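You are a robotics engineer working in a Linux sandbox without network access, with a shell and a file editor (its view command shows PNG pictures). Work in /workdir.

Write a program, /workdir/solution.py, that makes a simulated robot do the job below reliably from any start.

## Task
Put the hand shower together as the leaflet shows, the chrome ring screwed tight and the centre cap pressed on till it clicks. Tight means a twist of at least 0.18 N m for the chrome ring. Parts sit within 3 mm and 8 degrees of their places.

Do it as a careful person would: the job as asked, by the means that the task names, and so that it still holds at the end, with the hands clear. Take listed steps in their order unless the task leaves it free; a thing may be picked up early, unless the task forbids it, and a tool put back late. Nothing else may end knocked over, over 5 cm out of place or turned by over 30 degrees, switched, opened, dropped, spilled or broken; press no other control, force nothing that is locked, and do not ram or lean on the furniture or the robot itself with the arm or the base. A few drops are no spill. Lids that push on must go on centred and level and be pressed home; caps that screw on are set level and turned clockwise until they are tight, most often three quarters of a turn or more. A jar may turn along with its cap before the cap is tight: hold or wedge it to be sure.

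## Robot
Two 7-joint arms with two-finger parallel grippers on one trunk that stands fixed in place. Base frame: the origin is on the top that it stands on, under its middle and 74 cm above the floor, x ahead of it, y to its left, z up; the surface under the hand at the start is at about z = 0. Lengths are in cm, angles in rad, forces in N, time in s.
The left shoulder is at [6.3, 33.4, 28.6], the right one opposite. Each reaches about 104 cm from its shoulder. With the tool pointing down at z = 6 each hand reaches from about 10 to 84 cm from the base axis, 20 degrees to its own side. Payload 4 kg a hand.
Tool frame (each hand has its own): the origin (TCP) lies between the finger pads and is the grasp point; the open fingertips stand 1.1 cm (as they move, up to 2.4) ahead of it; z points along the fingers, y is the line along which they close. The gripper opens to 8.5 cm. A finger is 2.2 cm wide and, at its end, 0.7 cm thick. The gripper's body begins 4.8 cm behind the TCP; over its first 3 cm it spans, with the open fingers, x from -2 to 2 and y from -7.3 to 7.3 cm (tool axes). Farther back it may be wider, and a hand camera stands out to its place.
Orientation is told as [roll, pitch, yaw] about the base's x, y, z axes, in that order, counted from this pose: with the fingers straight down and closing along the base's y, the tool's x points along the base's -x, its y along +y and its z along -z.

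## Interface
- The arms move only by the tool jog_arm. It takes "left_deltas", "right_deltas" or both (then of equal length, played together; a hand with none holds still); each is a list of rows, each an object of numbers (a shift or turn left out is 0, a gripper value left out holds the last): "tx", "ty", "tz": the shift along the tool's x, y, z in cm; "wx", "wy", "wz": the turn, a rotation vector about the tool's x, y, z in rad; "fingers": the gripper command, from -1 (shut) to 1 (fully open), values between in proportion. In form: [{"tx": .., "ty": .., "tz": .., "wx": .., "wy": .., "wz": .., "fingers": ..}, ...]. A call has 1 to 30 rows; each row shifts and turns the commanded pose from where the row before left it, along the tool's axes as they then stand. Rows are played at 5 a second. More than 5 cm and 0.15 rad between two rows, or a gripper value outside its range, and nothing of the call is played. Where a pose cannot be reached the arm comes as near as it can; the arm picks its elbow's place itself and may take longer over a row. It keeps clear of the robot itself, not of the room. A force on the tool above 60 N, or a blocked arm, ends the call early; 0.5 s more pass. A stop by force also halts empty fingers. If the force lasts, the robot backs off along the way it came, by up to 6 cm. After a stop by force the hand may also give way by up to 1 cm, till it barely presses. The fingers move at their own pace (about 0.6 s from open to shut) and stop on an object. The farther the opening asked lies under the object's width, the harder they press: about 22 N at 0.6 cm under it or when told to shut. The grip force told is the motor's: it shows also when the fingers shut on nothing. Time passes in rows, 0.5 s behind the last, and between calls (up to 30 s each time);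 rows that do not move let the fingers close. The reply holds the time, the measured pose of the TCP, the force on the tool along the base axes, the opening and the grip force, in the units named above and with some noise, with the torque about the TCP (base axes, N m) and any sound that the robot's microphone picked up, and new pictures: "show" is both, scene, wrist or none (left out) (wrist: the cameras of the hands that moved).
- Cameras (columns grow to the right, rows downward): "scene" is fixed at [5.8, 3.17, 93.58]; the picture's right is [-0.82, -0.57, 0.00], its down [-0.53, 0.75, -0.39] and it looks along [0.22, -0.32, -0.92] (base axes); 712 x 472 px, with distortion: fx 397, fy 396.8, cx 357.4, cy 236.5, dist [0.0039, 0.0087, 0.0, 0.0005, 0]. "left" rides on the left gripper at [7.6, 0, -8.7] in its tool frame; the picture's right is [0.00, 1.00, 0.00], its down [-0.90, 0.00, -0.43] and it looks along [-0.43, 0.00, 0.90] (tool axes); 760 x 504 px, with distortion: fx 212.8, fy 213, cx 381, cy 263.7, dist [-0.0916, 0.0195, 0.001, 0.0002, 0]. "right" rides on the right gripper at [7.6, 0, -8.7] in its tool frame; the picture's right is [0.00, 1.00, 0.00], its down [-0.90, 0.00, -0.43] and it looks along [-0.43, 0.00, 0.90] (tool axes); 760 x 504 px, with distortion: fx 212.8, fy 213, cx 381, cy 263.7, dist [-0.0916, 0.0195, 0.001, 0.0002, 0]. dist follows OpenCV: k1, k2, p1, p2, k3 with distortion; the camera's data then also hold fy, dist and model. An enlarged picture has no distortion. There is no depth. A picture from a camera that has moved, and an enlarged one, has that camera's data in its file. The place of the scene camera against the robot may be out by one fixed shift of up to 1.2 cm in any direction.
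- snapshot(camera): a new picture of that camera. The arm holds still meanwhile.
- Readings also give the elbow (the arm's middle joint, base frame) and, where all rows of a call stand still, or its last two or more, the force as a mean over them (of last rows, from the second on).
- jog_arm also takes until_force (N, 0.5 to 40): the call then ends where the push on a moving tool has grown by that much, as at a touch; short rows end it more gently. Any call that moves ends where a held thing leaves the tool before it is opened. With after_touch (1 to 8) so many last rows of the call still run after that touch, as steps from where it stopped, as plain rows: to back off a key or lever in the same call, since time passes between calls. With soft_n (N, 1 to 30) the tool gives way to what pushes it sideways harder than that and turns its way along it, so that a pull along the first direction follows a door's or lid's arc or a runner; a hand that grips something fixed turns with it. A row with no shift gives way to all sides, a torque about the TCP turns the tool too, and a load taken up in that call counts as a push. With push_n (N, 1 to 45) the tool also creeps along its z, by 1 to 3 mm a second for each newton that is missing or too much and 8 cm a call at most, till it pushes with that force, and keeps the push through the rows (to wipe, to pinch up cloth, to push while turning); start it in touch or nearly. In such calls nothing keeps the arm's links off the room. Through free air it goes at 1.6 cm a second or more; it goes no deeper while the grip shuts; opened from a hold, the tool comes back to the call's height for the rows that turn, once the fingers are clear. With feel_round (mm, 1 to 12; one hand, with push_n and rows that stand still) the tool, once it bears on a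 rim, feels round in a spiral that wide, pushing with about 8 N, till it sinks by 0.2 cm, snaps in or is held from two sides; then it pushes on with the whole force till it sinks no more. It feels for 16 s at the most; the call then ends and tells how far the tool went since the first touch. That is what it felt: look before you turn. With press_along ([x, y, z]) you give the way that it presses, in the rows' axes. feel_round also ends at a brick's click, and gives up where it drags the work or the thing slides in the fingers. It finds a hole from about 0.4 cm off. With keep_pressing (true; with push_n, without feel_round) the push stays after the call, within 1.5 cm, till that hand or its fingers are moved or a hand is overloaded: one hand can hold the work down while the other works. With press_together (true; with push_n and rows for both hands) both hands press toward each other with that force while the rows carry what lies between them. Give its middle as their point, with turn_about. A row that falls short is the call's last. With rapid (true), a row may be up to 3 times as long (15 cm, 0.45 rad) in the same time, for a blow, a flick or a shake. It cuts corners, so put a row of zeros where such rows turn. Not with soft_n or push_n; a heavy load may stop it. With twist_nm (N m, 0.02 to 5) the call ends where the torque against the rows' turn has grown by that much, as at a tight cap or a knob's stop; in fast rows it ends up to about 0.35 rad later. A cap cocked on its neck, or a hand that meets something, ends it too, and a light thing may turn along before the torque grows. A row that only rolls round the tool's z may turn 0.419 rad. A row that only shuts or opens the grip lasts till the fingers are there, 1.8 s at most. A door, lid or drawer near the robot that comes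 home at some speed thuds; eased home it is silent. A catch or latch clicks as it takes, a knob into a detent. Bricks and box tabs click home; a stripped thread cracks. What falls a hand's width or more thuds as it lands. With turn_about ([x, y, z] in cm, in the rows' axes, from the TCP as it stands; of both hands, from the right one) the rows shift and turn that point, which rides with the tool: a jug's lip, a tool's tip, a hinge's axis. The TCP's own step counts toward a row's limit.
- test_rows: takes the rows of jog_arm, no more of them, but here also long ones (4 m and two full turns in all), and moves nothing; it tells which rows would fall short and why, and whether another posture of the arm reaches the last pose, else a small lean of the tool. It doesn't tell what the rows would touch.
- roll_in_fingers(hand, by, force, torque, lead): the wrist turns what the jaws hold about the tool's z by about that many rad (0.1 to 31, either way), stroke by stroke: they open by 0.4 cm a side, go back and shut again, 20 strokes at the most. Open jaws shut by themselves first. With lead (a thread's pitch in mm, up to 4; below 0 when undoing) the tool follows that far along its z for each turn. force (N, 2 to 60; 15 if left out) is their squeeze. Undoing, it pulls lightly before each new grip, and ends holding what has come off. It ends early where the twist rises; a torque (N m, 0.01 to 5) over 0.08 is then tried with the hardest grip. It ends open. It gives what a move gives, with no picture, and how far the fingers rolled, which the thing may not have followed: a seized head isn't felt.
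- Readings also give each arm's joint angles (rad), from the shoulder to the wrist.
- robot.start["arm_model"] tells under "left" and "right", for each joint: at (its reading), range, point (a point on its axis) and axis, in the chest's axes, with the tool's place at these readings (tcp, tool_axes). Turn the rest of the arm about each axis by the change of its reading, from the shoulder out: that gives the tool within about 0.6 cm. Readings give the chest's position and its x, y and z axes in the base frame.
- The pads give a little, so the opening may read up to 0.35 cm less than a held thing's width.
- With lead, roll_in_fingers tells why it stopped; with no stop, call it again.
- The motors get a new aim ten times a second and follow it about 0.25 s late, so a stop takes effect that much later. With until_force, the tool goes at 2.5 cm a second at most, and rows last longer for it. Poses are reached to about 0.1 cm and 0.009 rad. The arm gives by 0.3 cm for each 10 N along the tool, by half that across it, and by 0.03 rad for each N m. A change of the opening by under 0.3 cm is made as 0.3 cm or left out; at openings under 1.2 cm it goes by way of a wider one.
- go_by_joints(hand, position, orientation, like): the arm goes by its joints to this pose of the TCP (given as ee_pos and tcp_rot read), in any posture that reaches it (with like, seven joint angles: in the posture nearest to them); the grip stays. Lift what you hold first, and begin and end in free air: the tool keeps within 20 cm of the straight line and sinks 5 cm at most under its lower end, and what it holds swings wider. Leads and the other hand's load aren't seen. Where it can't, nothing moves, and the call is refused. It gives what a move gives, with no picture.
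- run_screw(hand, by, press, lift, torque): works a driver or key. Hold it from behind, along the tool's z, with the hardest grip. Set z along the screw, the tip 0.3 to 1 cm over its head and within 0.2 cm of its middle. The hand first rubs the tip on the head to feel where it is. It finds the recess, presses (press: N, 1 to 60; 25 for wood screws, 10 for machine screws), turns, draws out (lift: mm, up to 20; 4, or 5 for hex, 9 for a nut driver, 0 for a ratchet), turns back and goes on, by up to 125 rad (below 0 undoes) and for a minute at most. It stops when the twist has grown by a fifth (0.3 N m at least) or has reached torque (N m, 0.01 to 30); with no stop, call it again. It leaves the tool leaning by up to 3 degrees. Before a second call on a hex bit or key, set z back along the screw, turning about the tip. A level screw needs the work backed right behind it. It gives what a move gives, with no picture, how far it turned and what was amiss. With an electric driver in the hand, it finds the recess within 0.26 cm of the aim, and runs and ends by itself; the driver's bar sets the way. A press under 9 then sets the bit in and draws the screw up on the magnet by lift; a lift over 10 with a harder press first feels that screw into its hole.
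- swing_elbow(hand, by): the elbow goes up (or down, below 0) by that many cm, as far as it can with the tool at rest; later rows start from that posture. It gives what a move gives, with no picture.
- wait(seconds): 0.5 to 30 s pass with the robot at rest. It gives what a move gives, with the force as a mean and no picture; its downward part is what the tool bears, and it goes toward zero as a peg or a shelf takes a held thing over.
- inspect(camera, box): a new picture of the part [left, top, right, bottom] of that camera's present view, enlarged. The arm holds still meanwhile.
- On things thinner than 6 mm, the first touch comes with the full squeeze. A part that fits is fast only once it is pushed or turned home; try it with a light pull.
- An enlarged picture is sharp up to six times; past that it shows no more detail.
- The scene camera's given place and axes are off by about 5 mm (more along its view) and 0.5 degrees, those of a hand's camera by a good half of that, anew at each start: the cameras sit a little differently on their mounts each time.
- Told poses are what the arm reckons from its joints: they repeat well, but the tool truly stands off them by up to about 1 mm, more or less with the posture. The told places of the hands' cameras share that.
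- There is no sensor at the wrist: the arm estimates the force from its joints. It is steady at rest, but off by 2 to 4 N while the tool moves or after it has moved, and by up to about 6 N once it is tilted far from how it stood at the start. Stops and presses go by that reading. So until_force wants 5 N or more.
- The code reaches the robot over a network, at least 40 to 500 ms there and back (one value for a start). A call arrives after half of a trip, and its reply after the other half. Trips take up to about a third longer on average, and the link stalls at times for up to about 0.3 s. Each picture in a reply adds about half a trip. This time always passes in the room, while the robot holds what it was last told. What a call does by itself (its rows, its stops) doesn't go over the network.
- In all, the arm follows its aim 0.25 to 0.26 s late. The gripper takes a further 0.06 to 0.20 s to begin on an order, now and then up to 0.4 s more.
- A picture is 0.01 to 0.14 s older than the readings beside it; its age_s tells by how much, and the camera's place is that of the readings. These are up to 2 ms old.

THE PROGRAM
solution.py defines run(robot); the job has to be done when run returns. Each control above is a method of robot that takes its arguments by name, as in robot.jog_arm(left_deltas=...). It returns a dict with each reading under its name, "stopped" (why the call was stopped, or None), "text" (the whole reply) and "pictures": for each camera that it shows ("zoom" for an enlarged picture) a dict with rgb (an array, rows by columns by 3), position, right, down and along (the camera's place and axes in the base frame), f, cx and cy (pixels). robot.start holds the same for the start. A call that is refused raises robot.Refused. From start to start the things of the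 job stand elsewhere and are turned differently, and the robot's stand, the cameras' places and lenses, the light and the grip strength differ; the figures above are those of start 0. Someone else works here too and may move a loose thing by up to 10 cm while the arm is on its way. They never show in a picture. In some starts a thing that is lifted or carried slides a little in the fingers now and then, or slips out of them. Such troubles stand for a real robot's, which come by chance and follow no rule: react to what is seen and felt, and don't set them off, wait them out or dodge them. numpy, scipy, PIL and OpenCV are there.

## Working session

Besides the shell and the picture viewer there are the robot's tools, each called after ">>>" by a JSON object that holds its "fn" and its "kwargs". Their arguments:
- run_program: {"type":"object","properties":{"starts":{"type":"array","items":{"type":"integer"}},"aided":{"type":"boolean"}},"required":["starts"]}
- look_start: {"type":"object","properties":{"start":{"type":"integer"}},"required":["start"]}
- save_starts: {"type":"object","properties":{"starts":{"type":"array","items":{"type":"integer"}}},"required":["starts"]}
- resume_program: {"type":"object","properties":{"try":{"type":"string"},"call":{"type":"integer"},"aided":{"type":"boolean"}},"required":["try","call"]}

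Start 0 reads:
time: 0.0
left_ee_pos: [54.19, -4.31, 34.61]
left_tcp_rot: [0.0, 0.0, 0.0]
left_ft_force: [0.0, 0.0, 0.0]
left_wrist_torque: [0.0, 0.0, 0.0]
left_width: 8.51
left_finger_force: 0.0
left_joint angles: [0.625, 0.817, -0.129, 0.497, 0.096, 1.829, 2.452]
left_elbow: [31.21, 15.51, 57.4]
right_ee_pos: [44.11, -49.69, 35.1]
right_tcp_rot: [-0.002, -0.001, 0.0]
right_ft_force: [0.0, 0.0, 0.0]
right_wrist_torque: [0.0, 0.0, 0.0]
right_width: 8.51
right_finger_force: 0.0
right_joint angles: [0.164, 0.288, 0.799, 1.45, -0.206, 1.485, -2.51]
right_elbow: [18.41, -31.68, 68.81]
chest position: [0.0, -0.01, 28.56]
chest axes: [[1.0, 0.0, 0.0], [0.0, 1.0, 0.0], [0.0, 0.0, 1.0]]
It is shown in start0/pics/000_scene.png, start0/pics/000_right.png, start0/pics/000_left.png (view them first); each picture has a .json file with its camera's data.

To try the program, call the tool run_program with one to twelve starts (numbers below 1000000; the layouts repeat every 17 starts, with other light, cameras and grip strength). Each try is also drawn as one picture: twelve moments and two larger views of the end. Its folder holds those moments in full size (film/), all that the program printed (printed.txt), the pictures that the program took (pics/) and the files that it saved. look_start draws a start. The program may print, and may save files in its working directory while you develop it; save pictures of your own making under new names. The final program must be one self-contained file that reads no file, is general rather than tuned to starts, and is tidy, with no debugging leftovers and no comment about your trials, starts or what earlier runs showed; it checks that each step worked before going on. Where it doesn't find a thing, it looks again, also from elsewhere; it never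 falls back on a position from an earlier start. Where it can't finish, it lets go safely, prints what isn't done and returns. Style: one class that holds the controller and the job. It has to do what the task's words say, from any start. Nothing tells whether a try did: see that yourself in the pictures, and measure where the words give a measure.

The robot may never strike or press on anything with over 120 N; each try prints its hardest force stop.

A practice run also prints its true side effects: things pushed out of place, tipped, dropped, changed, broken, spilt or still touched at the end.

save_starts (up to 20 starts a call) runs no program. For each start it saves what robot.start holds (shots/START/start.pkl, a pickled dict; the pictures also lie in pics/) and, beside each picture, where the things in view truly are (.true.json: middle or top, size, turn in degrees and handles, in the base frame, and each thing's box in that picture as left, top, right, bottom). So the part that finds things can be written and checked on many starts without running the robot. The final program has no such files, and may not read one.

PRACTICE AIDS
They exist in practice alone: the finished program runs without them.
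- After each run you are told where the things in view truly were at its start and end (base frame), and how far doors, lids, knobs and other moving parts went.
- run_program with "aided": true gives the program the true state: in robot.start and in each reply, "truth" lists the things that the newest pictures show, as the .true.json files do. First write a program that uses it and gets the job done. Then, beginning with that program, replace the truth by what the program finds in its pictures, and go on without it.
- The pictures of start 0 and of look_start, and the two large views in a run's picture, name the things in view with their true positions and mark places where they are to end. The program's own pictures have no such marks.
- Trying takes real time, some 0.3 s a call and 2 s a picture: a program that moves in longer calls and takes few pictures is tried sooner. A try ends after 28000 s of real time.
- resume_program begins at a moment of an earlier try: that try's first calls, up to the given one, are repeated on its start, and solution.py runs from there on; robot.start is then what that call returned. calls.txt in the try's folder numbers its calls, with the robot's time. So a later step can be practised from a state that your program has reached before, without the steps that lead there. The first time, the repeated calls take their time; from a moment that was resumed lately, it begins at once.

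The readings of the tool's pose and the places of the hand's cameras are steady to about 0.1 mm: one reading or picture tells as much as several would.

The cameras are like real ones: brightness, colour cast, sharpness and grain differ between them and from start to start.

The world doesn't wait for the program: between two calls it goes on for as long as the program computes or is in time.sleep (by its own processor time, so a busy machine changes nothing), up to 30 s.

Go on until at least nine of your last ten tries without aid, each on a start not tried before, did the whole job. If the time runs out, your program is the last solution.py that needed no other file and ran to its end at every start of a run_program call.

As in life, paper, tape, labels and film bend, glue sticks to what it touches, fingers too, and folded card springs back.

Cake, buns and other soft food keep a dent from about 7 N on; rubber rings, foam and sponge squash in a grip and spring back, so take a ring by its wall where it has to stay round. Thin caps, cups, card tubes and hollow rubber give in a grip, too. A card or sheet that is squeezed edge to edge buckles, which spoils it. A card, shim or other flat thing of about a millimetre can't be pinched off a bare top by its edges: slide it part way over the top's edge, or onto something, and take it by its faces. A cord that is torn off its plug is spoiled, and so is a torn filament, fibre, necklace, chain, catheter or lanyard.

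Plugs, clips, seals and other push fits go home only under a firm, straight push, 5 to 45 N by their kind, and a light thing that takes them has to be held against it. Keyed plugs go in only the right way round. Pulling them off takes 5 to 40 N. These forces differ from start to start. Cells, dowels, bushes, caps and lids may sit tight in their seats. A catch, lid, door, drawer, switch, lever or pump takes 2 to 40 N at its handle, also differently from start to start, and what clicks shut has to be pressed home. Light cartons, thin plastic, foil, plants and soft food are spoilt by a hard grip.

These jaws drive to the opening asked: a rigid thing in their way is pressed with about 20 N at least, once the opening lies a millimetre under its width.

```bash
cd /workdir; ls -laR . | head -50; for f in start0/pics/*.json; do echo $f; cat $f; echo; done; nproc; free -g; python3 -c "import cv2, scipy, numpy; print(cv2.__version__, scipy.__version__, numpy.__version__)"
```

```text
.:
total 16
drwxr-xr-x  4 agent agent 4096 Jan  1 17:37 .
drwxr-xr-x 22 root  root  4096 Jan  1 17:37 ..
drwxr-xr-x  2 agent agent 4096 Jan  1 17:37 pics
drwxr-xr-x  3 agent agent 4096 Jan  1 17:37 start0

./pics:
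total 8
drwxr-xr-x 2 agent agent 4096 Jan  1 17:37 .
drwxr-xr-x 4 agent agent 4096 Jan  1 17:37 ..

./start0:
total 12
drwxr-xr-x 3 agent agent 4096 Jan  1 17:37 .
drwxr-xr-x 4 agent agent 4096 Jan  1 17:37 ..
drwxr-xr-x 2 agent agent 4096 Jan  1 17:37 pics

./start0/pics:
total 1512
drwxr-xr-x 2 agent agent   4096 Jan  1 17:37 .
drwxr-xr-x 3 agent agent   4096 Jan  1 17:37 ..
-rw-r--r-- 1 agent agent    266 Jan  1  1970 000_left.json
-rw-r--r-- 1 agent agent 525666 Jan  1  1970 000_left.png
-rw-r--r-- 1 agent agent    271 Jan  1  1970 000_right.json
-rw-r--r-- 1 agent agent 514838 Jan  1  1970 000_right.png
-rw-r--r-- 1 agent agent    267 Jan  1  1970 000_scene.json
-rw-r--r-- 1 agent agent 482289 Jan  1  1970 000_scene.png
start0/pics/000_left.json
{"position": [46.6, -4.27, 43.27], "right": [0.0, 1.0, -0.0008], "down": [0.9025, 0.0004, 0.4308], "along": [0.4308, -0.0007, -0.9025], "f": 212.8, "cx": 381.0, "cy": 263.7, "fy": 213.0, "dist": [-0.0916, 0.0195, 0.001, 0.0002, 0], "model": "radial", "age_s": 0.103}
start0/pics/000_right.json
{"position": [36.48, -49.66, 43.66], "right": [0.0005, 1.0, -0.0019], "down": [0.9016, 0.0004, 0.4324], "along": [0.4324, -0.0018, -0.9016], "f": 212.8, "cx": 381.0, "cy": 263.7, "fy": 213.0, "dist": [-0.0916, 0.0195, 0.001, 0.0002, 0], "model": "radial", "age_s": 0.118}
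start0/pics/000_scene.json
{"position": [5.8, 3.17, 93.58], "right": [-0.8198, -0.5727, 0.0], "down": [-0.5272, 0.7547, -0.3906], "along": [0.2237, -0.3202, -0.9206], "f": 397.0, "cx": 357.4, "cy": 236.5, "fy": 396.8, "dist": [0.0039, 0.0087, 0.0, 0.0005, 0], "model": "radial", "age_s": 0.116}
2
               total        used        free      shared  buff/cache   available
Mem:               3           0           3           0           0           3
Swap:              0           0           0
4.12.0 1.16.1 2.3.5
```

View /workdir/start0/pics/000_scene.png

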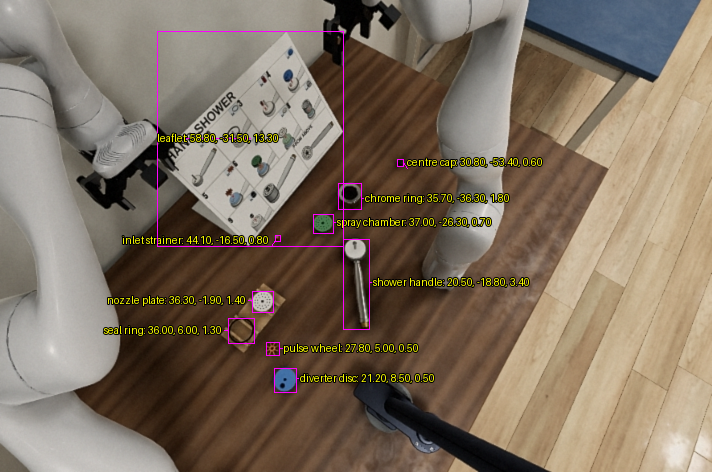

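View /workdir/start0/pics/000_right.png

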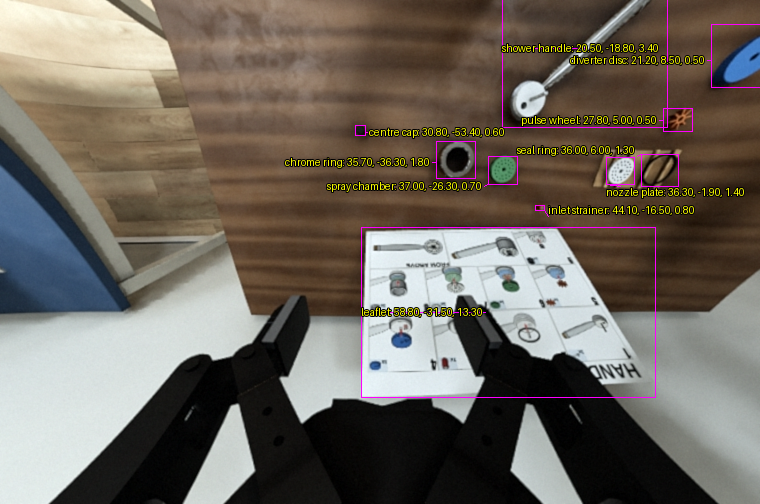

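View /workdir/start0/pics/000_left.png

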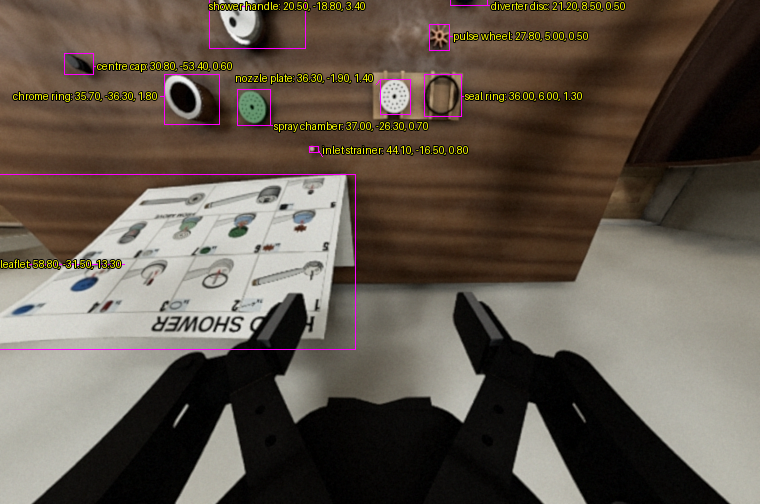

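>>> {"fn": "save_starts", "kwargs": {"starts": [0,1,2,3,4,5,6,7,8,9,10,11,12,13,14,15,16]}}

```text
shots/0: start.pkl, pics/000_scene.true.json, pics/000_right.true.json, pics/000_left.true.json
shots/1: start.pkl, pics/000_scene.true.json, pics/000_right.true.json, pics/000_left.true.json
shots/2: start.pkl, pics/000_scene.true.json, pics/000_right.true.json, pics/000_left.true.json
shots/3: start.pkl, pics/000_scene.true.json, pics/000_right.true.json, pics/000_left.true.json
shots/4: start.pkl, pics/000_scene.true.json, pics/000_right.true.json, pics/000_left.true.json
shots/5: start.pkl, pics/000_scene.true.json, pics/000_right.true.json, pics/000_left.true.json
shots/6: start.pkl, pics/000_scene.true.json, pics/000_right.true.json, pics/000_left.true.json
shots/7: start.pkl, pics/000_scene.true.json, pics/000_right.true.json, pics/000_left.true.json
shots/8: start.pkl, pics/000_scene.true.json, pics/000_right.true.json, pics/000_left.true.json
shots/9: start.pkl, pics/000_scene.true.json, pics/000_right.true.json, pics/000_left.true.json
shots/10: start.pkl, pics/000_scene.true.json, pics/000_right.true.json, pics/000_left.true.json
shots/11: start.pkl, pics/000_scene.true.json, pics/000_right.true.json, pics/000_left.true.json
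shots/12: start.pkl, pics/000_scene.true.json, pics/000_right.true.json, pics/000_left.true.json
shots/13: start.pkl, pics/000_scene.true.json, pics/000_right.true.json, pics/000_left.true.json
shots/14: start.pkl, pics/000_scene.true.json, pics/000_right.true.json, pics/000_left.true.json
shots/15: start.pkl, pics/000_scene.true.json, pics/000_right.true.json, pics/000_left.true.json
shots/16: start.pkl, pics/000_scene.true.json, pics/000_right.true.json, pics/000_left.true.json
```

```bash
cd /workdir; ls -R shots/0; cat shots/0/pics/000_scene.true.json; python3 -c "
import pickle
d=pickle.load(open('shots/0/start.pkl','rb'))
for k,v in d.items():
    if k=='pictures':
        for c,p in v.items(): print(c,{a:(b if a!='rgb' else b.shape) for a,b in p.items()})
    else: print(k,':',v)
"
```

```text
shots/0:
pics
start.pkl

shots/0/pics:
000_left.json
000_left.png
000_left.true.json
000_right.json
000_right.png
000_right.true.json
000_scene.json
000_scene.png
000_scene.true.json
{"time_s": 0.0, "things": [{"name": "shower handle", "centre": [20.5, -18.8, 3.4], "size": [21.9, 5.8, 6.7], "yaw": 132.0, "tilt": 0, "foot_top_z": [0.0, 6.7], "box": [343, 239, 369, 329]}, {"name": "seal ring", "centre": [36.0, 6.0, 1.3], "size": [5.7, 5.7, 0.4], "yaw": -90.0, "tilt": 0, "foot_top_z": [1.1, 1.5], "box": [228, 318, 254, 343]}, {"name": "inlet strainer", "centre": [44.1, -16.5, 0.8], "size": [1.0, 1.0, 1.6], "yaw": -159.0, "tilt": 0, "foot_top_z": [0.0, 1.7], "box": [275, 235, 280, 241]}, {"name": "diverter disc", "centre": [21.2, 8.5, 0.5], "size": [4.8, 4.8, 1.0], "yaw": -74.0, "tilt": 0, "foot_top_z": [0.0, 1.0], "box": [274, 368, 296, 392]}, {"name": "pulse wheel", "centre": [27.8, 5.0, 0.5], "size": [3.0, 3.0, 0.9], "yaw": -76.0, "tilt": 0, "foot_top_z": [0.0, 0.9], "box":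 [266, 342, 279, 355]}, {"name": "spray chamber", "centre": [37.0, -26.3, 0.7], "size": [4.6, 4.6, 1.3], "yaw": -40.0, "tilt": 0, "foot_top_z": [0.0, 1.3], "box": [313, 214, 333, 233]}, {"name": "nozzle plate", "centre": [36.3, -1.9, 1.4], "size": [4.6, 4.6, 0.5], "yaw": -87.0, "tilt": 0, "foot_top_z": [1.1, 1.6], "box": [252, 291, 273, 312]}, {"name": "chrome ring", "centre": [35.7, -36.3, 1.8], "size": [5.7, 5.7, 3.7], "yaw": -53.0, "tilt": 0, "foot_top_z": [0.0, 3.7], "box": [338, 183, 361, 209]}, {"name": "centre cap", "centre": [30.8, -53.4, 0.6], "size": [1.6, 1.6, 1.2], "yaw": 124.0, "tilt": 0, "foot_top_z": [0.0, 1.2], "box": [397, 159, 403, 166]}, {"name": "leaflet", "centre": [58.8, -31.5, 13.3], "size": [42.0, 19.3, 26.5], "yaw": -88.0, "tilt": 0, "foot_top_z": [0.0, 26.5], "box": [157, 31, 343, 246]}]}stopped : None
text : time: 0.0
left_ee_pos: [54.19, -4.31, 34.61]
left_tcp_rot: [0.0, 0.0, 0.0]
left_ft_force: [0.0, 0.0, 0.0]
left_wrist_torque: [0.0, 0.0, 0.0]
left_width: 8.51
left_finger_force: 0.0
left_joint angles: [0.625, 0.817, -0.129, 0.497, 0.096, 1.829, 2.452]
left_elbow: [31.21, 15.51, 57.4]
right_ee_pos: [44.11, -49.69, 35.1]
right_tcp_rot: [-0.002, -0.001, 0.0]
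right_ft_force: [0.0, 0.0, 0.0]
right_wrist_torque: [0.0, 0.0, 0.0]
right_width: 8.51
right_finger_force: 0.0
right_joint angles: [0.164, 0.288, 0.799, 1.45, -0.206, 1.485, -2.51]
right_elbow: [18.41, -31.68, 68.81]
chest position: [0.0, -0.01, 28.56]
chest axes: [[1.0, 0.0, 0.0], [0.0, 1.0, 0.0], [0.0, 0.0, 1.0]]
time : 0.0
left_ee_pos : [54.19, -4.31, 34.61]
left_tcp_rot : [0.0, 0.0, 0.0]
left_ft_force : [0.0, 0.0, 0.0]
left_wrist_torque : [0.0, 0.0, 0.0]
left_width : 8.51
left_finger_force : 0.0
left_joint angles : [0.625, 0.817, -0.129, 0.497, 0.096, 1.829, 2.452]
left_elbow : [31.21, 15.51, 57.4]
right_ee_pos : [44.11, -49.69, 35.1]
right_tcp_rot : [-0.002, -0.001, 0.0]
right_ft_force : [0.0, 0.0, 0.0]
right_wrist_torque : [0.0, 0.0, 0.0]
right_width : 8.51
right_finger_force : 0.0
right_joint angles : [0.164, 0.288, 0.799, 1.45, -0.206, 1.485, -2.51]
right_elbow : [18.41, -31.68, 68.81]
chest position : [0.0, -0.01, 28.56]
chest axes : [[1.0, 0.0, 0.0], [0.0, 1.0, 0.0], [0.0, 0.0, 1.0]]
scene {'position': array([ 5.8 ,  3.17, 93.58]), 'right': array([-0.8198, -0.5727,  0.    ]), 'down': array([-0.5272,  0.7547, -0.3906]), 'along': array([ 0.2237, -0.3202, -0.9206]), 'f': 397.0, 'cx': 357.4, 'cy': 236.5, 'fy': 396.8, 'dist': array([0.0039, 0.0087, 0.    , 0.0005, 0.    ]), 'model': 'radial', 'age_s': 0.116, 'rgb': (472, 712, 3)}
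right {'position': array([ 36.48, -49.66,  43.66]), 'right': array([ 5.0e-04,  1.0e+00, -1.9e-03]), 'down': array([9.016e-01, 4.000e-04, 4.324e-01]), 'along': array([ 0.4324, -0.0018, -0.9016]), 'f': 212.8, 'cx': 381.0, 'cy': 263.7, 'fy': 213.0, 'dist': array([-0.0916,  0.0195,  0.001 ,  0.0002,  0.    ]), 'model': 'radial', 'age_s': 0.118, 'rgb': (504, 760, 3)}
left {'position': array([46.6 , -4.27, 43.27]), 'right': array([ 0.e+00,  1.e+00, -8.e-04]), 'down': array([9.025e-01, 4.000e-04, 4.308e-01]), 'along': array([ 4.308e-01, -7.000e-04, -9.025e-01]), 'f': 212.8, 'cx': 381.0, 'cy': 263.7, 'fy': 213.0, 'dist': array([-0.0916,  0.0195,  0.001 ,  0.0002,  0.    ]), 'model': 'radial', 'age_s': 0.103, 'rgb': (504, 760, 3)}
arm_model : {'left': {'at': [0.625, 0.81734, -0.12915, 0.49707, 0.09687, 1.8298, 2.45236], 'range': [[-3.05433, 3.05433], [-2.19911, 2.19911], [-3.05433, 3.05433], [0.03491, 2.53073], [-3.05433, 3.05433], [-2.04204, 2.04204], [-3.05433, 3.05433]], 'point': [[6.0, 33.0, -12.83], [6.31, 33.44, 0.0], [19.13, 24.98, 14.4], [31.16, 15.52, 28.85], [46.3, 2.24, 34.26], [54.2, -4.28, 36.97], [54.19, -4.3, 20.23]], 'axis': [[0.0, 0.0, -1.0], [0.5851, 0.811, 0.0], [0.5915, -0.4267, 0.6841], [0.6516, 0.7527, -0.0939], [0.7464, -0.6141, 0.2565], [0.6355, 0.7721, -0.0005], [0.0001, -0.0006, -1.0]], 'slides': [False, False, False, False, False, False, False], 'tcp': [54.19, -4.31, 6.02], 'tool_axes': [[-1.0, -0.0005, -0.0001], [-0.0005, 1.0, -0.0006], [0.0001, -0.0006, -1.0]]}, 'right': {'at': [0.16371, 0.28885, 0.79919, 1.45072, -0.20665, 1.4858, -2.50996], 'range': [[-3.05433, 3.05433], [-2.19911, 2.19911], [-3.05433, 3.05433], [0.03491, 2.53073], [-3.05433, 3.05433], [-2.04204, 2.04204], [-3.05433, 3.05433]], 'point': [[6.0, -33.0, -12.83], [6.09, -33.53, 0.0], [12.1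, -33.18, 20.17], [18.37, -31.7, 40.21], [35.5, -43.45, 38.36], [44.03, -49.67, 37.49], [44.08, -49.67, 20.74]], 'axis': [[0.0, 0.0, 1.0], [-0.163, 0.9866, 0.0], [-0.281, -0.0464, -0.9586], [0.5642, 0.8, -0.2041], [-0.8044, 0.5884, 0.0824], [0.5904, 0.8071, 0.0003], [-0.0022, 0.0012, 1.0]], 'slides': [False, False, False, False, False, False, False], 'tcp': [44.11, -49.69, 6.54], 'tool_axes': [[-1.0, -0.0001, -0.0022], [-0.0001, 1.0, -0.0012], [0.0022, -0.0012, -1.0]]}}
```

```bash
cd /workdir; mkdir -p v; python3 -c "
import pickle,cv2,numpy as np
ims=[]
for s in range(17):
    d=pickle.load(open(f'shots/{s}/start.pkl','rb'))
    im=d['pictures']['scene']['rgb'][:,:,::-1].copy()
    print(s,im.shape,d['pictures']['scene']['position'],d['pictures']['scene']['f'],d['pictures']['left']['rgb'].shape,d['pictures']['left']['f'],d['left_ee_pos'],d['right_ee_pos'],d['chest position'] if 'chest position' in d else '')
    im=cv2.resize(im,(712,472))
    cv2.putText(im,str(s),(10,30),0,1,(0,0,255),2)
    ims.append(im)
ims.append(ims[0]*0)
for k in range(3):
    cv2.imwrite(f'v/scenes{k}.png',np.vstack([np.hstack(ims[6*k+2*i:6*k+2*i+2]) for i in range(3)]))
"
```

```text
0 (472, 712, 3) [ 5.8   3.17 93.58] 397.0 (504, 760, 3) 212.8 [54.19, -4.31, 34.61] [44.11, -49.69, 35.1] [0.0, -0.01, 28.56]
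1 (472, 712, 3) [  3.88   2.1  130.59] 628.0 (504, 760, 3) 212.8 [43.55, 14.65, 33.93] [43.04, -16.31, 28.42] [0.0, 0.01, 28.57]
2 (472, 712, 3) [103.14  50.15  65.1 ] 612.8 (504, 760, 3) 212.8 [42.77, 16.87, 32.2] [44.08, -13.07, 29.23] [-0.0, 0.01, 28.58]
3 (472, 712, 3) [ 15.89 -21.72 105.17] 416.9 (504, 760, 3) 212.8 [43.89, 13.71, 34.24] [48.34, -24.84, 32.61] [-0.02, -0.0, 28.59]
4 (472, 712, 3) [-5.16 33.09 80.79] 461.3 (504, 760, 3) 212.8 [54.29, -2.02, 31.02] [36.54, -45.95, 32.6] [0.01, 0.0, 28.59]
5 (472, 712, 3) [ 47.2  -22.23  99.54] 628.0 (504, 760, 3) 212.8 [43.61, 14.47, 35.13] [48.91, -23.74, 31.47] [0.0, 0.0, 28.57]
6 (472, 712, 3) [100.24 -65.23  68.3 ] 628.0 (504, 760, 3) 212.8 [41.48, 19.83, 31.58] [48.48, -24.62, 29.61] [-0.01, -0.01, 28.58]
7 (472, 712, 3) [ 77.84 -20.72 100.01] 473.5 (504, 760, 3) 212.8 [39.97, 22.69, 32.69] [43.74, -14.19, 30.31] [-0.0, 0.01, 28.58]
8 (472, 712, 3) [ -4.3   -4.42 100.63] 628.0 (504, 760, 3) 212.8 [54.18, -3.98, 29.22] [41.94, -39.32, 30.08] [0.0, 0.0, 28.58]
9 (472, 712, 3) [ 53.26 -83.36  30.41] 628.0 (504, 760, 3) 212.8 [45.1, 8.9, 31.05] [48.47, -31.35, 34.36] [0.02, 0.01, 28.59]
10 (472, 712, 3) [-25.9   17.78  73.5 ] 590.2 (504, 760, 3) 212.8 [54.02, 5.86, 29.99] [41.55, -35.01, 27.88] [-0.01, -0.02, 28.57]
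11 (472, 712, 3) [  3.08 -21.6  109.55] 588.6 (504, 760, 3) 212.8 [45.23, -8.25, 28.96] [48.02, -57.91, 25.31] [-0.0, 0.01, 28.59]
12 (472, 712, 3) [67.08 30.35 97.58] 480.5 (504, 760, 3) 212.8 [44.48, 11.79, 26.72] [39.87, -22.96, 28.9] [0.01, 0.0, 28.57]
13 (472, 712, 3) [19.68 12.59 97.16] 480.5 (504, 760, 3) 212.8 [42.99, 16.36, 33.25] [43.17, -15.89, 34.71] [-0.01, 0.0, 28.58]
14 (472, 712, 3) [ 0.29  2.02 97.73] 628.0 (504, 760, 3) 212.8 [45.64, 5.28, 25.01] [48.11, -43.19, 29.39] [0.02, -0.01, 28.57]
15 (472, 712, 3) [ 73.04 -23.28  93.61] 464.1 (504, 760, 3) 212.8 [46.62, 27.96, 35.01] [44.39, -12.01, 32.92] [0.01, 0.02, 28.57]
16 (472, 712, 3) [ 6.94 -6.57 97.95] 579.6 (504, 760, 3) 212.8 [53.44, -9.76, 25.61] [47.35, -52.9, 33.06] [0.01, 0.0, 28.58]
```

View /workdir/v/scenes0.png

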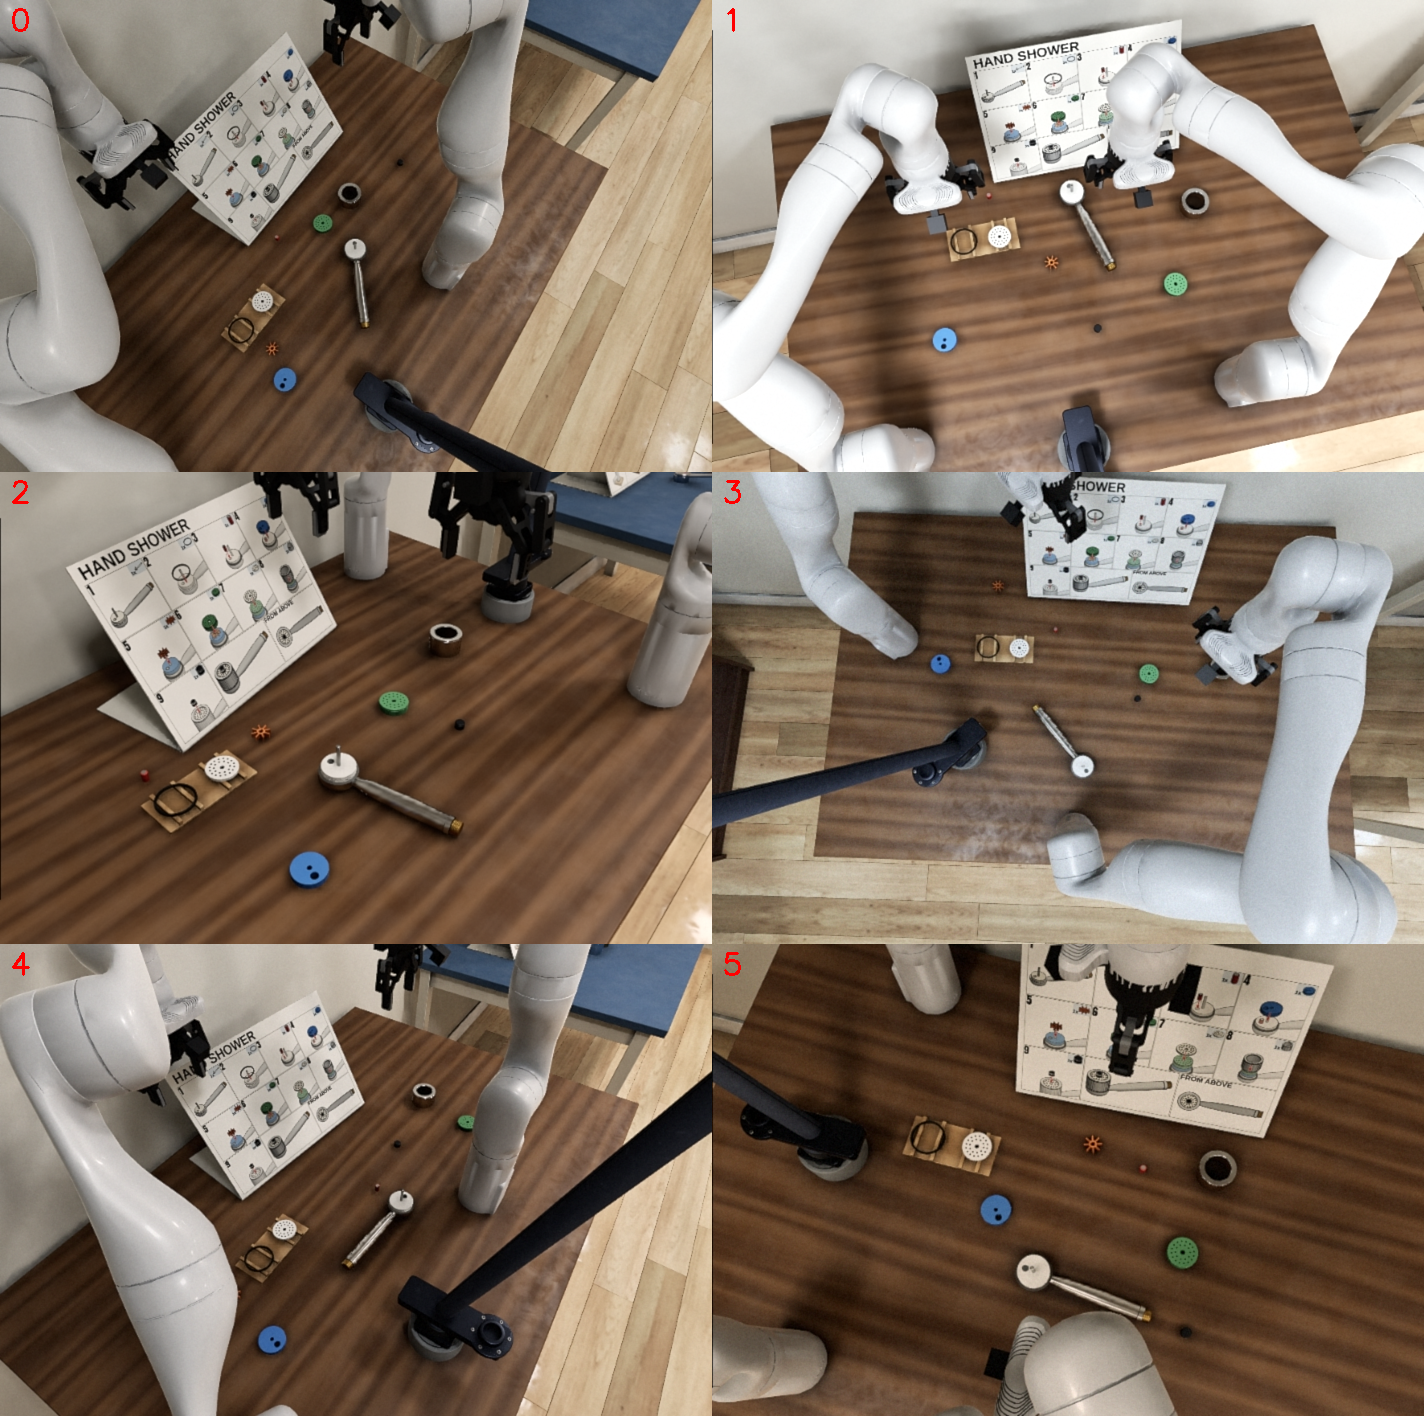

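View /workdir/v/scenes1.png

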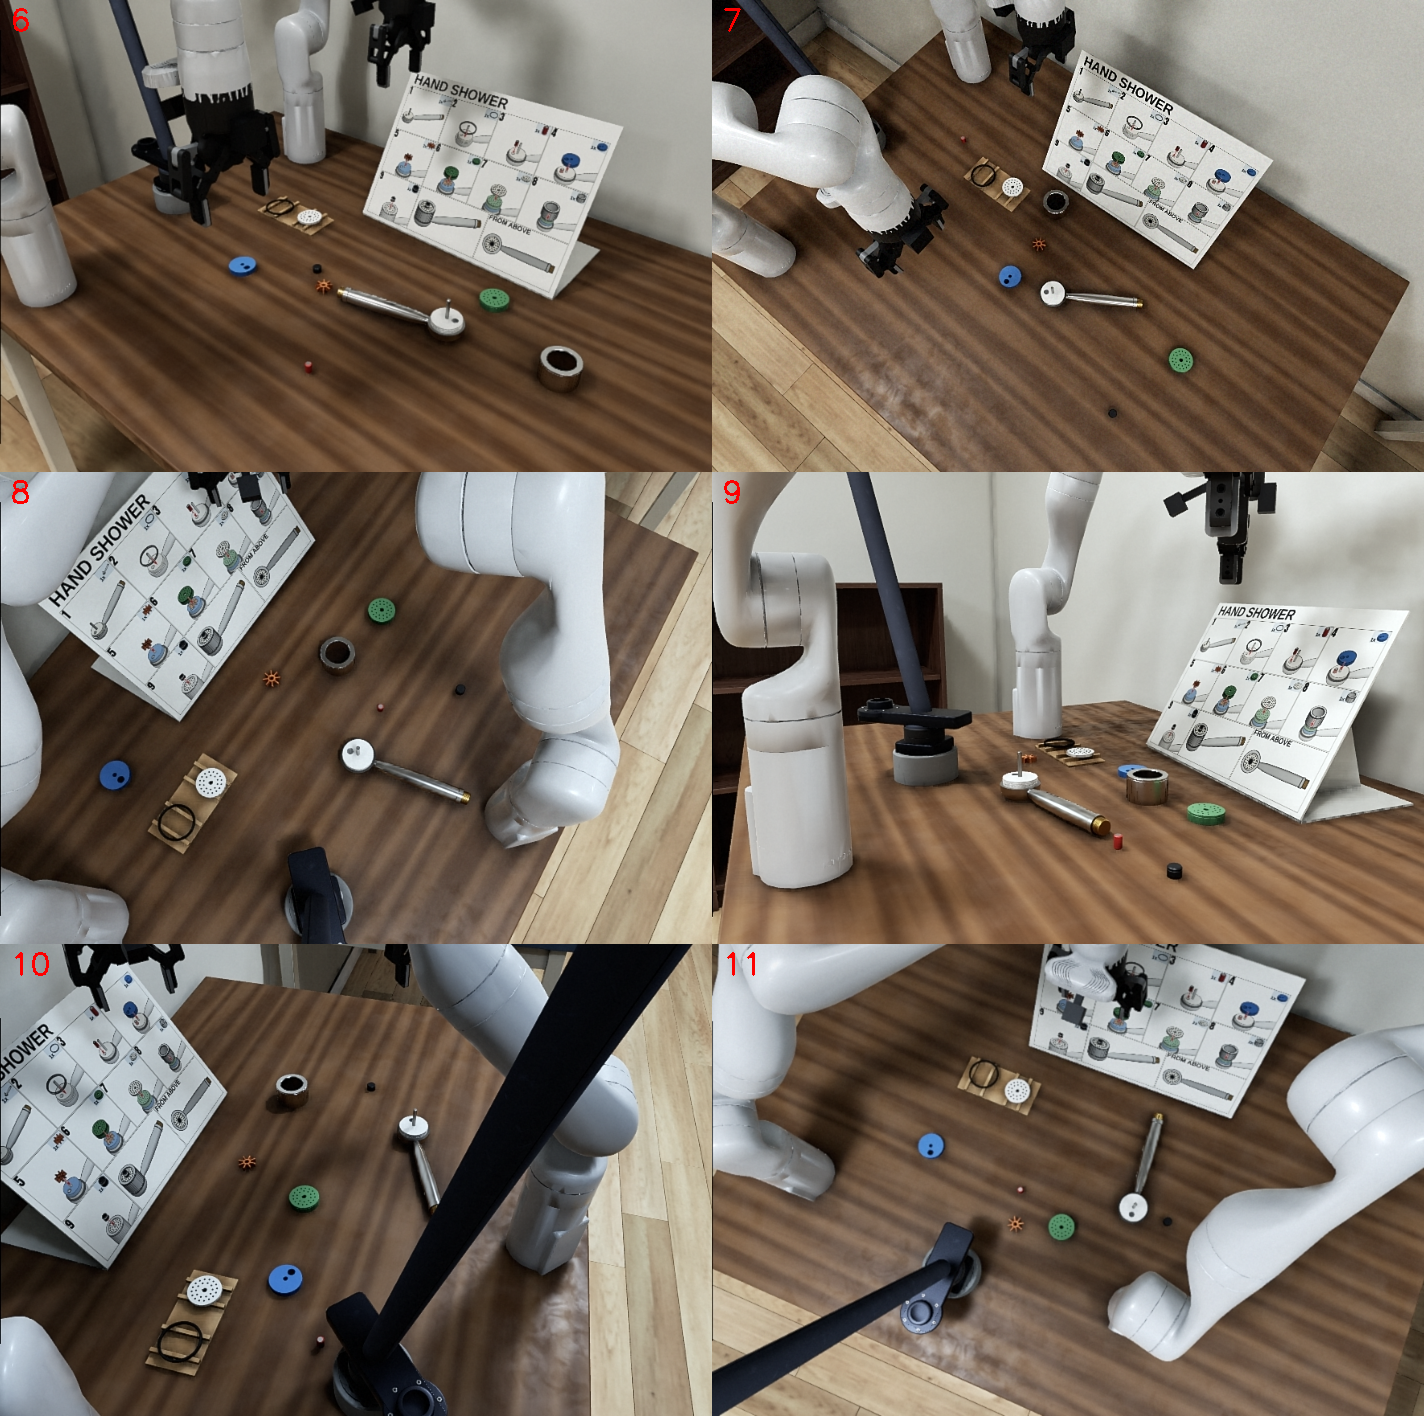

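View /workdir/v/scenes2.png

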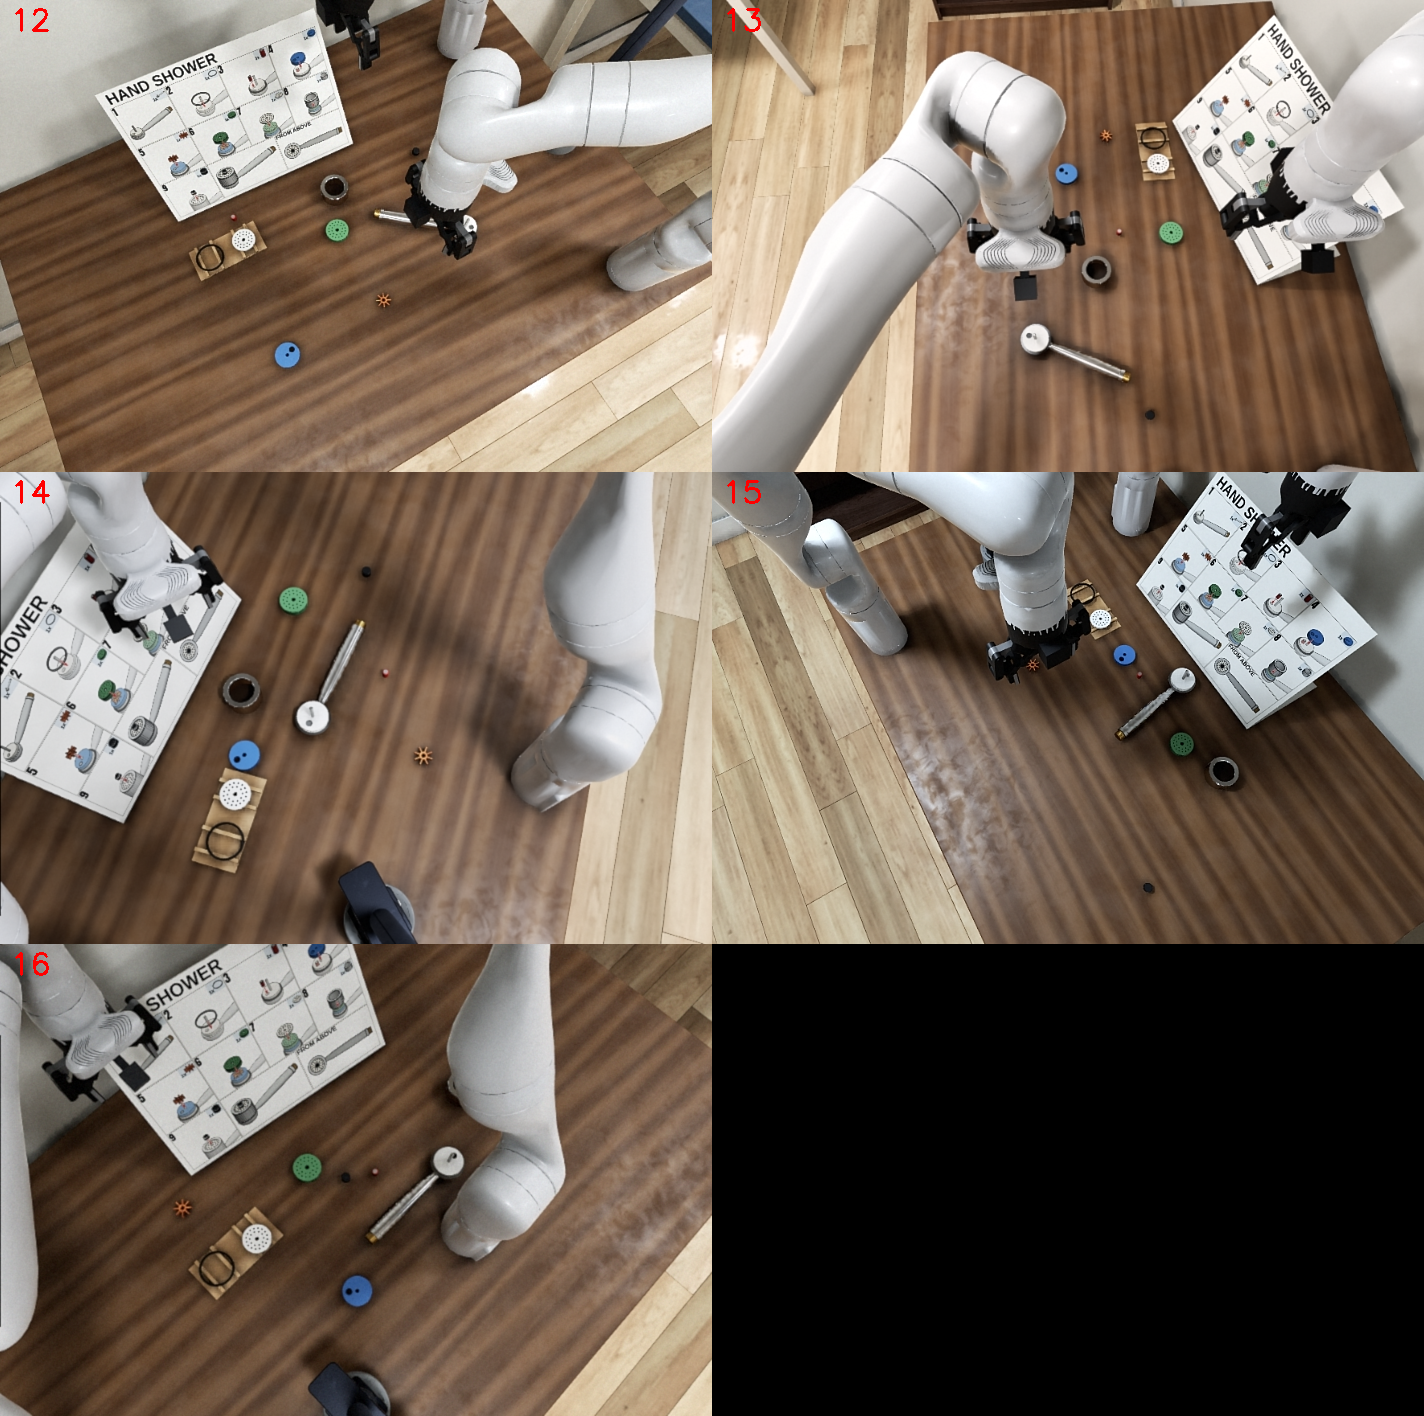

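```bash
cd /workdir; python3 -c "
import json
for s in range(17):
    T={}
    for c in ['scene','left','right']:
        for t in json.load(open(f'shots/{s}/pics/000_{c}.true.json'))['things']: T[t['name']]=t
    print(s,' | '.join(f\"{n.split()[-1] if n!='seal ring' else 'seal'} {t['centre'][0]:.0f},{t['centre'][1]:.0f} y{t['yaw']:.0f}\"+(f' t{t[\"tilt\"]}' if t['tilt'] else '') for n,t in T.items()))
    print('    ',[tuple(t['size']) for n,t in T.items()])
"
```

```text
0 handle 20,-19 y132 | seal 36,6 y-90 | strainer 44,-16 y-159 | disc 21,8 y-74 | wheel 28,5 y-76 | chamber 37,-26 y-40 | plate 36,-2 y-87 | ring 36,-36 y-53 | cap 31,-53 y124 | leaflet 59,-32 y-88
     [(21.9, 5.8, 6.7), (5.7, 5.7, 0.4), (1.0, 1.0, 1.6), (4.8, 4.8, 1.0), (3.0, 3.0, 0.9), (4.6, 4.6, 1.3), (4.6, 4.6, 0.5), (5.7, 5.7, 3.7), (1.6, 1.6, 1.2), (42.0, 19.3, 26.5)]
1 handle 44,-11 y-165 | seal 46,16 y-90 | strainer 55,9 y-61 | disc 26,23 y-17 | wheel 38,-1 y162 | chamber 28,-26 y46 | plate 46,8 y-90 | ring 44,-34 y-101 | cap 22,-8 y-167 | leaflet 68,-14 y-90
     [(21.9, 5.8, 6.7), (5.7, 5.7, 0.4), (1.0, 1.0, 1.6), (4.8, 4.8, 1.0), (3.0, 3.0, 0.9), (4.6, 4.6, 1.3), (4.6, 4.6, 0.5), (5.7, 5.7, 3.7), (1.6, 1.6, 1.2), (42.0, 19.3, 26.5)]
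2 handle 56,15 y100 | seal 76,-6 y180 | strainer 76,-13 y-19 | disc 72,15 y-107 | wheel 59,-8 y63 | chamber 39,2 y44 | plate 68,-6 y180 | ring 20,-1 y28 | cap 36,14 y-78 | leaflet 50,-27 y-170
     [(21.9, 5.8, 6.7), (5.7, 5.7, 0.4), (1.0, 1.0, 1.6), (4.8, 4.8, 1.0), (3.0, 3.0, 0.9), (4.6, 4.6, 1.3), (4.6, 4.6, 0.5), (5.7, 5.7, 3.7), (1.6, 1.6, 1.2), (42.0, 19.3, 26.5)]
3 handle 19,-15 y86 | seal 21,16 y-45 | strainer 37,7 y-176 | disc 10,21 y-116 | wheel 34,26 y-62 | chamber 46,-17 y147 | plate 27,10 y-45 | ring 60,-29 y90 | cap 40,-20 y173 | leaflet 59,10 y-46
     [(21.9, 5.8, 6.7), (5.7, 5.7, 0.4), (1.0, 1.0, 1.6), (4.8, 4.8, 1.0), (3.0, 3.0, 0.9), (4.6, 4.6, 1.3), (4.6, 4.6, 0.5), (5.7, 5.7, 3.7), (1.6, 1.6, 1.2), (42.0, 19.3, 26.5)]
4 handle 20,-13 y85 | seal 36,6 y-90 | strainer 26,-22 y88 | disc 24,17 y-7 | wheel 35,14 y147 | chamber 18,-52 y71 | plate 36,-2 y-90 | ring 32,-55 y-126 | cap 29,-37 y161 | leaflet 56,-26 y-97
     [(21.9, 5.8, 6.7), (5.7, 5.7, 0.4), (1.0, 1.0, 1.6), (4.8, 4.8, 1.0), (3.0, 3.0, 0.9), (4.6, 4.6, 1.3), (4.6, 4.6, 0.5), (5.7, 5.7, 3.7), (1.6, 1.6, 1.2), (42.0, 19.3, 26.5)]
5 handle 45,-12 y-6 | seal 14,6 y0 | strainer 50,10 y117 | disc 28,-3 y125 | wheel 40,12 y152 | chamber 59,-2 y-94 | plate 22,7 y2 | ring 61,12 y-104 | cap 62,-13 y56 | leaflet 46,29 y4
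     [(21.9, 5.8, 6.7), (5.7, 5.7, 0.4), (1.0, 1.0, 1.6), (4.8, 4.8, 1.0), (3.0, 3.0, 0.9), (4.6, 4.6, 1.3), (4.6, 4.6, 0.5), (5.7, 5.7, 3.7), (1.6, 1.6, 1.2), (42.0, 19.3, 26.5)]
6 handle 58,-1 y-168 | seal 19,10 y-2 | strainer 54,-19 y145 | disc 28,-8 y174 | wheel 43,-3 y83 | chamber 68,11 y-106 | plate 27,11 y0 | ring 83,2 y-40 | cap 39,-0 y13 | leaflet 55,29 y-3
     [(21.9, 5.8, 6.7), (5.7, 5.7, 0.4), (1.0, 1.0, 1.6), (4.8, 4.8, 1.0), (3.0, 3.0, 0.9), (4.6, 4.6, 1.3), (4.6, 4.6, 0.5), (5.7, 5.7, 3.7), (1.6, 1.6, 1.2), (42.0, 19.3, 26.5)]
7 handle 67,2 y31 | seal 30,10 y0 | strainer 19,15 y133 | disc 50,-5 y96 | wheel 50,5 y-111 | chamber 89,3 y-155 | plate 37,12 y0 | ring 48,15 y18 | cap 84,-14 y126 | leaflet 60,30 y1
     [(21.9, 5.8, 6.7), (5.7, 5.7, 0.4), (1.0, 1.0, 1.6), (4.8, 4.8, 1.0), (3.0, 3.0, 0.9), (4.6, 4.6, 1.3), (4.6, 4.6, 0.5), (5.7, 5.7, 3.7), (1.6, 1.6, 1.2), (42.0, 19.3, 26.5)]
8 handle 16,-18 y-126 | seal 18,19 y-45 | strainer 29,-17 y32 | disc 28,28 y41 | wheel 38,-0 y129 | chamber 46,-22 y-72 | plate 23,13 y-46 | ring 39,-12 y127 | cap 29,-31 y149 | leaflet 56,8 y-45
     [(21.9, 5.8, 6.7), (5.7, 5.7, 0.4), (1.0, 1.0, 1.6), (4.8, 4.8, 1.0), (3.0, 3.0, 0.9), (4.6, 4.6, 1.3), (4.6, 4.6, 0.5), (5.7, 5.7, 3.7), (1.6, 1.6, 1.2), (42.0, 19.3, 26.5)]
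9 handle 25,-8 y-34 | seal 14,23 y-45 | strainer 36,-17 y101 | disc 31,12 y79 | wheel 12,13 y86 | chamber 44,-4 y-74 | plate 20,17 y-36 | ring 36,1 y-46 | cap 44,-22 y145 | leaflet 50,20 y-50
     [(21.9, 5.8, 6.7), (5.7, 5.7, 0.4), (1.0, 1.0, 1.6), (4.8, 4.8, 1.0), (3.0, 3.0, 0.9), (4.6, 4.6, 1.3), (4.6, 4.6, 0.5), (5.7, 5.7, 3.7), (1.6, 1.6, 1.2), (42.0, 19.3, 26.5)]
10 handle 28,-27 y158 | seal 18,19 y-47 | strainer 8,3 y144 | disc 20,3 y115 | wheel 44,-2 y-90 | chamber 32,-7 y10 | plate 23,13 y-45 | ring 56,-17 y27 | cap 51,-31 y29 | leaflet 56,16 y-47
     [(21.9, 5.8, 6.7), (5.7, 5.7, 0.4), (1.0, 1.0, 1.6), (4.8, 4.8, 1.0), (3.0, 3.0, 0.9), (4.6, 4.6, 1.3), (4.6, 4.6, 0.5), (5.7, 5.7, 3.7), (1.6, 1.6, 1.2), (42.0, 19.3, 26.5)]
11 handle 31,-25 y6 | seal 37,10 y-92 | strainer 18,-5 y170 | disc 20,14 y23 | wheel 12,-7 y-104 | chamber 15,-15 y-154 | plate 36,3 y-90 | ring 30,-50 y-150 | cap 24,-33 y-22 | leaflet 56,-16 y-88
     [(21.9, 5.8, 6.7), (5.7, 5.7, 0.4), (1.0, 1.0, 1.6), (4.8, 4.8, 1.0), (3.0, 3.0, 0.9), (4.6, 4.6, 1.3), (4.6, 4.6, 0.5), (5.7, 5.7, 3.7), (1.6, 1.6, 1.2), (42.0, 19.3, 26.5)]
12 handle 38,4 y-40 | seal 81,-11 y180 | strainer 73,-17 y-24 | disc 75,15 y22 | wheel 54,14 y20 | chamber 55,-4 y165 | plate 73,-11 y180 | ring 51,-12 y70 | cap 30,-12 y-174 | leaflet 62,-31 y178
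     [(21.9, 5.8, 6.7), (5.7, 5.7, 0.4), (1.0, 1.0, 1.6), (4.8, 4.8, 1.0), (3.0, 3.0, 0.9), (4.6, 4.6, 1.3), (4.6, 4.6, 0.5), (5.7, 5.7, 3.7), (1.6, 1.6, 1.2), (42.0, 19.3, 26.5)]
13 handle 33,11 y-117 | seal 80,-11 y180 | strainer 58,-0 y127 | disc 72,10 y-131 | wheel 82,-0 y-172 | chamber 56,-11 y-104 | plate 73,-11 y180 | ring 49,5 y110 | cap 21,-2 y99 | leaflet 67,-31 y-165
     [(21.9, 5.8, 6.7), (5.7, 5.7, 0.4), (1.0, 1.0, 1.6), (4.8, 4.8, 1.0), (3.0, 3.0, 0.9), (4.6, 4.6, 1.3), (4.6, 4.6, 0.5), (5.7, 5.7, 3.7), (1.6, 1.6, 1.2), (42.0, 19.3, 26.5)]
14 handle 37,-12 y-53 | seal 21,15 y-45 | strainer 33,-20 y-1 | disc 32,6 y-85 | wheel 18,-19 y174 | chamber 53,-13 y-137 | plate 27,10 y-42 | ring 41,2 y20 | cap 52,-27 y164 | leaflet 52,17 y-51
     [(21.9, 5.8, 6.7), (5.7, 5.7, 0.4), (1.0, 1.0, 1.6), (4.8, 4.8, 1.0), (3.0, 3.0, 0.9), (4.6, 4.6, 1.3), (4.6, 4.6, 0.5), (5.7, 5.7, 3.7), (1.6, 1.6, 1.2), (42.0, 19.3, 26.5)]
15 handle 51,10 y-79 | seal 19,11 y0 | strainer 43,11 y-29 | disc 37,11 y117 | wheel 29,-8 y-144 | chamber 61,10 y-33 | plate 27,11 y0 | ring 70,13 y-46 | cap 80,-11 y46 | leaflet 44,33 y0
     [(21.9, 5.8, 6.7), (5.7, 5.7, 0.4), (1.0, 1.0, 1.6), (4.8, 4.8, 1.0), (3.0, 3.0, 0.9), (4.6, 4.6, 1.3), (4.6, 4.6, 0.5), (5.7, 5.7, 3.7), (1.6, 1.6, 1.2), (42.0, 19.3, 26.5)]
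16 handle 16,-31 y89 | seal 31,1 y-90 | strainer 24,-29 y-119 | disc 12,-13 y-130 | wheel 43,-2 y5 | chamber 33,-21 y-163 | plate 30,-7 y-95 | ring 24,-51 y-32 | cap 27,-25 y-13 | leaflet 52,-29 y-99
     [(21.9, 5.8, 6.7), (5.7, 5.7, 0.4), (1.0, 1.0, 1.6), (4.8, 4.8, 1.0), (3.0, 3.0, 0.9), (4.6, 4.6, 1.3), (4.6, 4.6, 0.5), (5.7, 5.7, 3.7), (1.6, 1.6, 1.2), (42.0, 19.3, 26.5)]
```

```bash
cd /workdir; cat > solution.py <<'EOF'
import numpy as np, cv2, pickle, time, os
from scipy.spatial.transform import Rotation as Rot
R0=np.diag([-1.,1,-1])
def run(robot):
    st=robot.start
    print(os.getcwd())
    print(st['truth'])
    print([a for a in dir(robot) if not a.startswith('_')])
    for i,b in enumerate([[405,70,515,170],[500,90,625,190],[380,130,490,220],[480,160,610,250],[360,180,480,260],[460,210,580,300]]):
        r=robot.inspect(camera='scene',box=b)
        p=r['pictures']['zoom']
        print({a:(b if a!='rgb' else b.shape) for a,b in p.items()})
        print(r['text'])
        print(r.keys())
EOF
```

```text
(no output)
```

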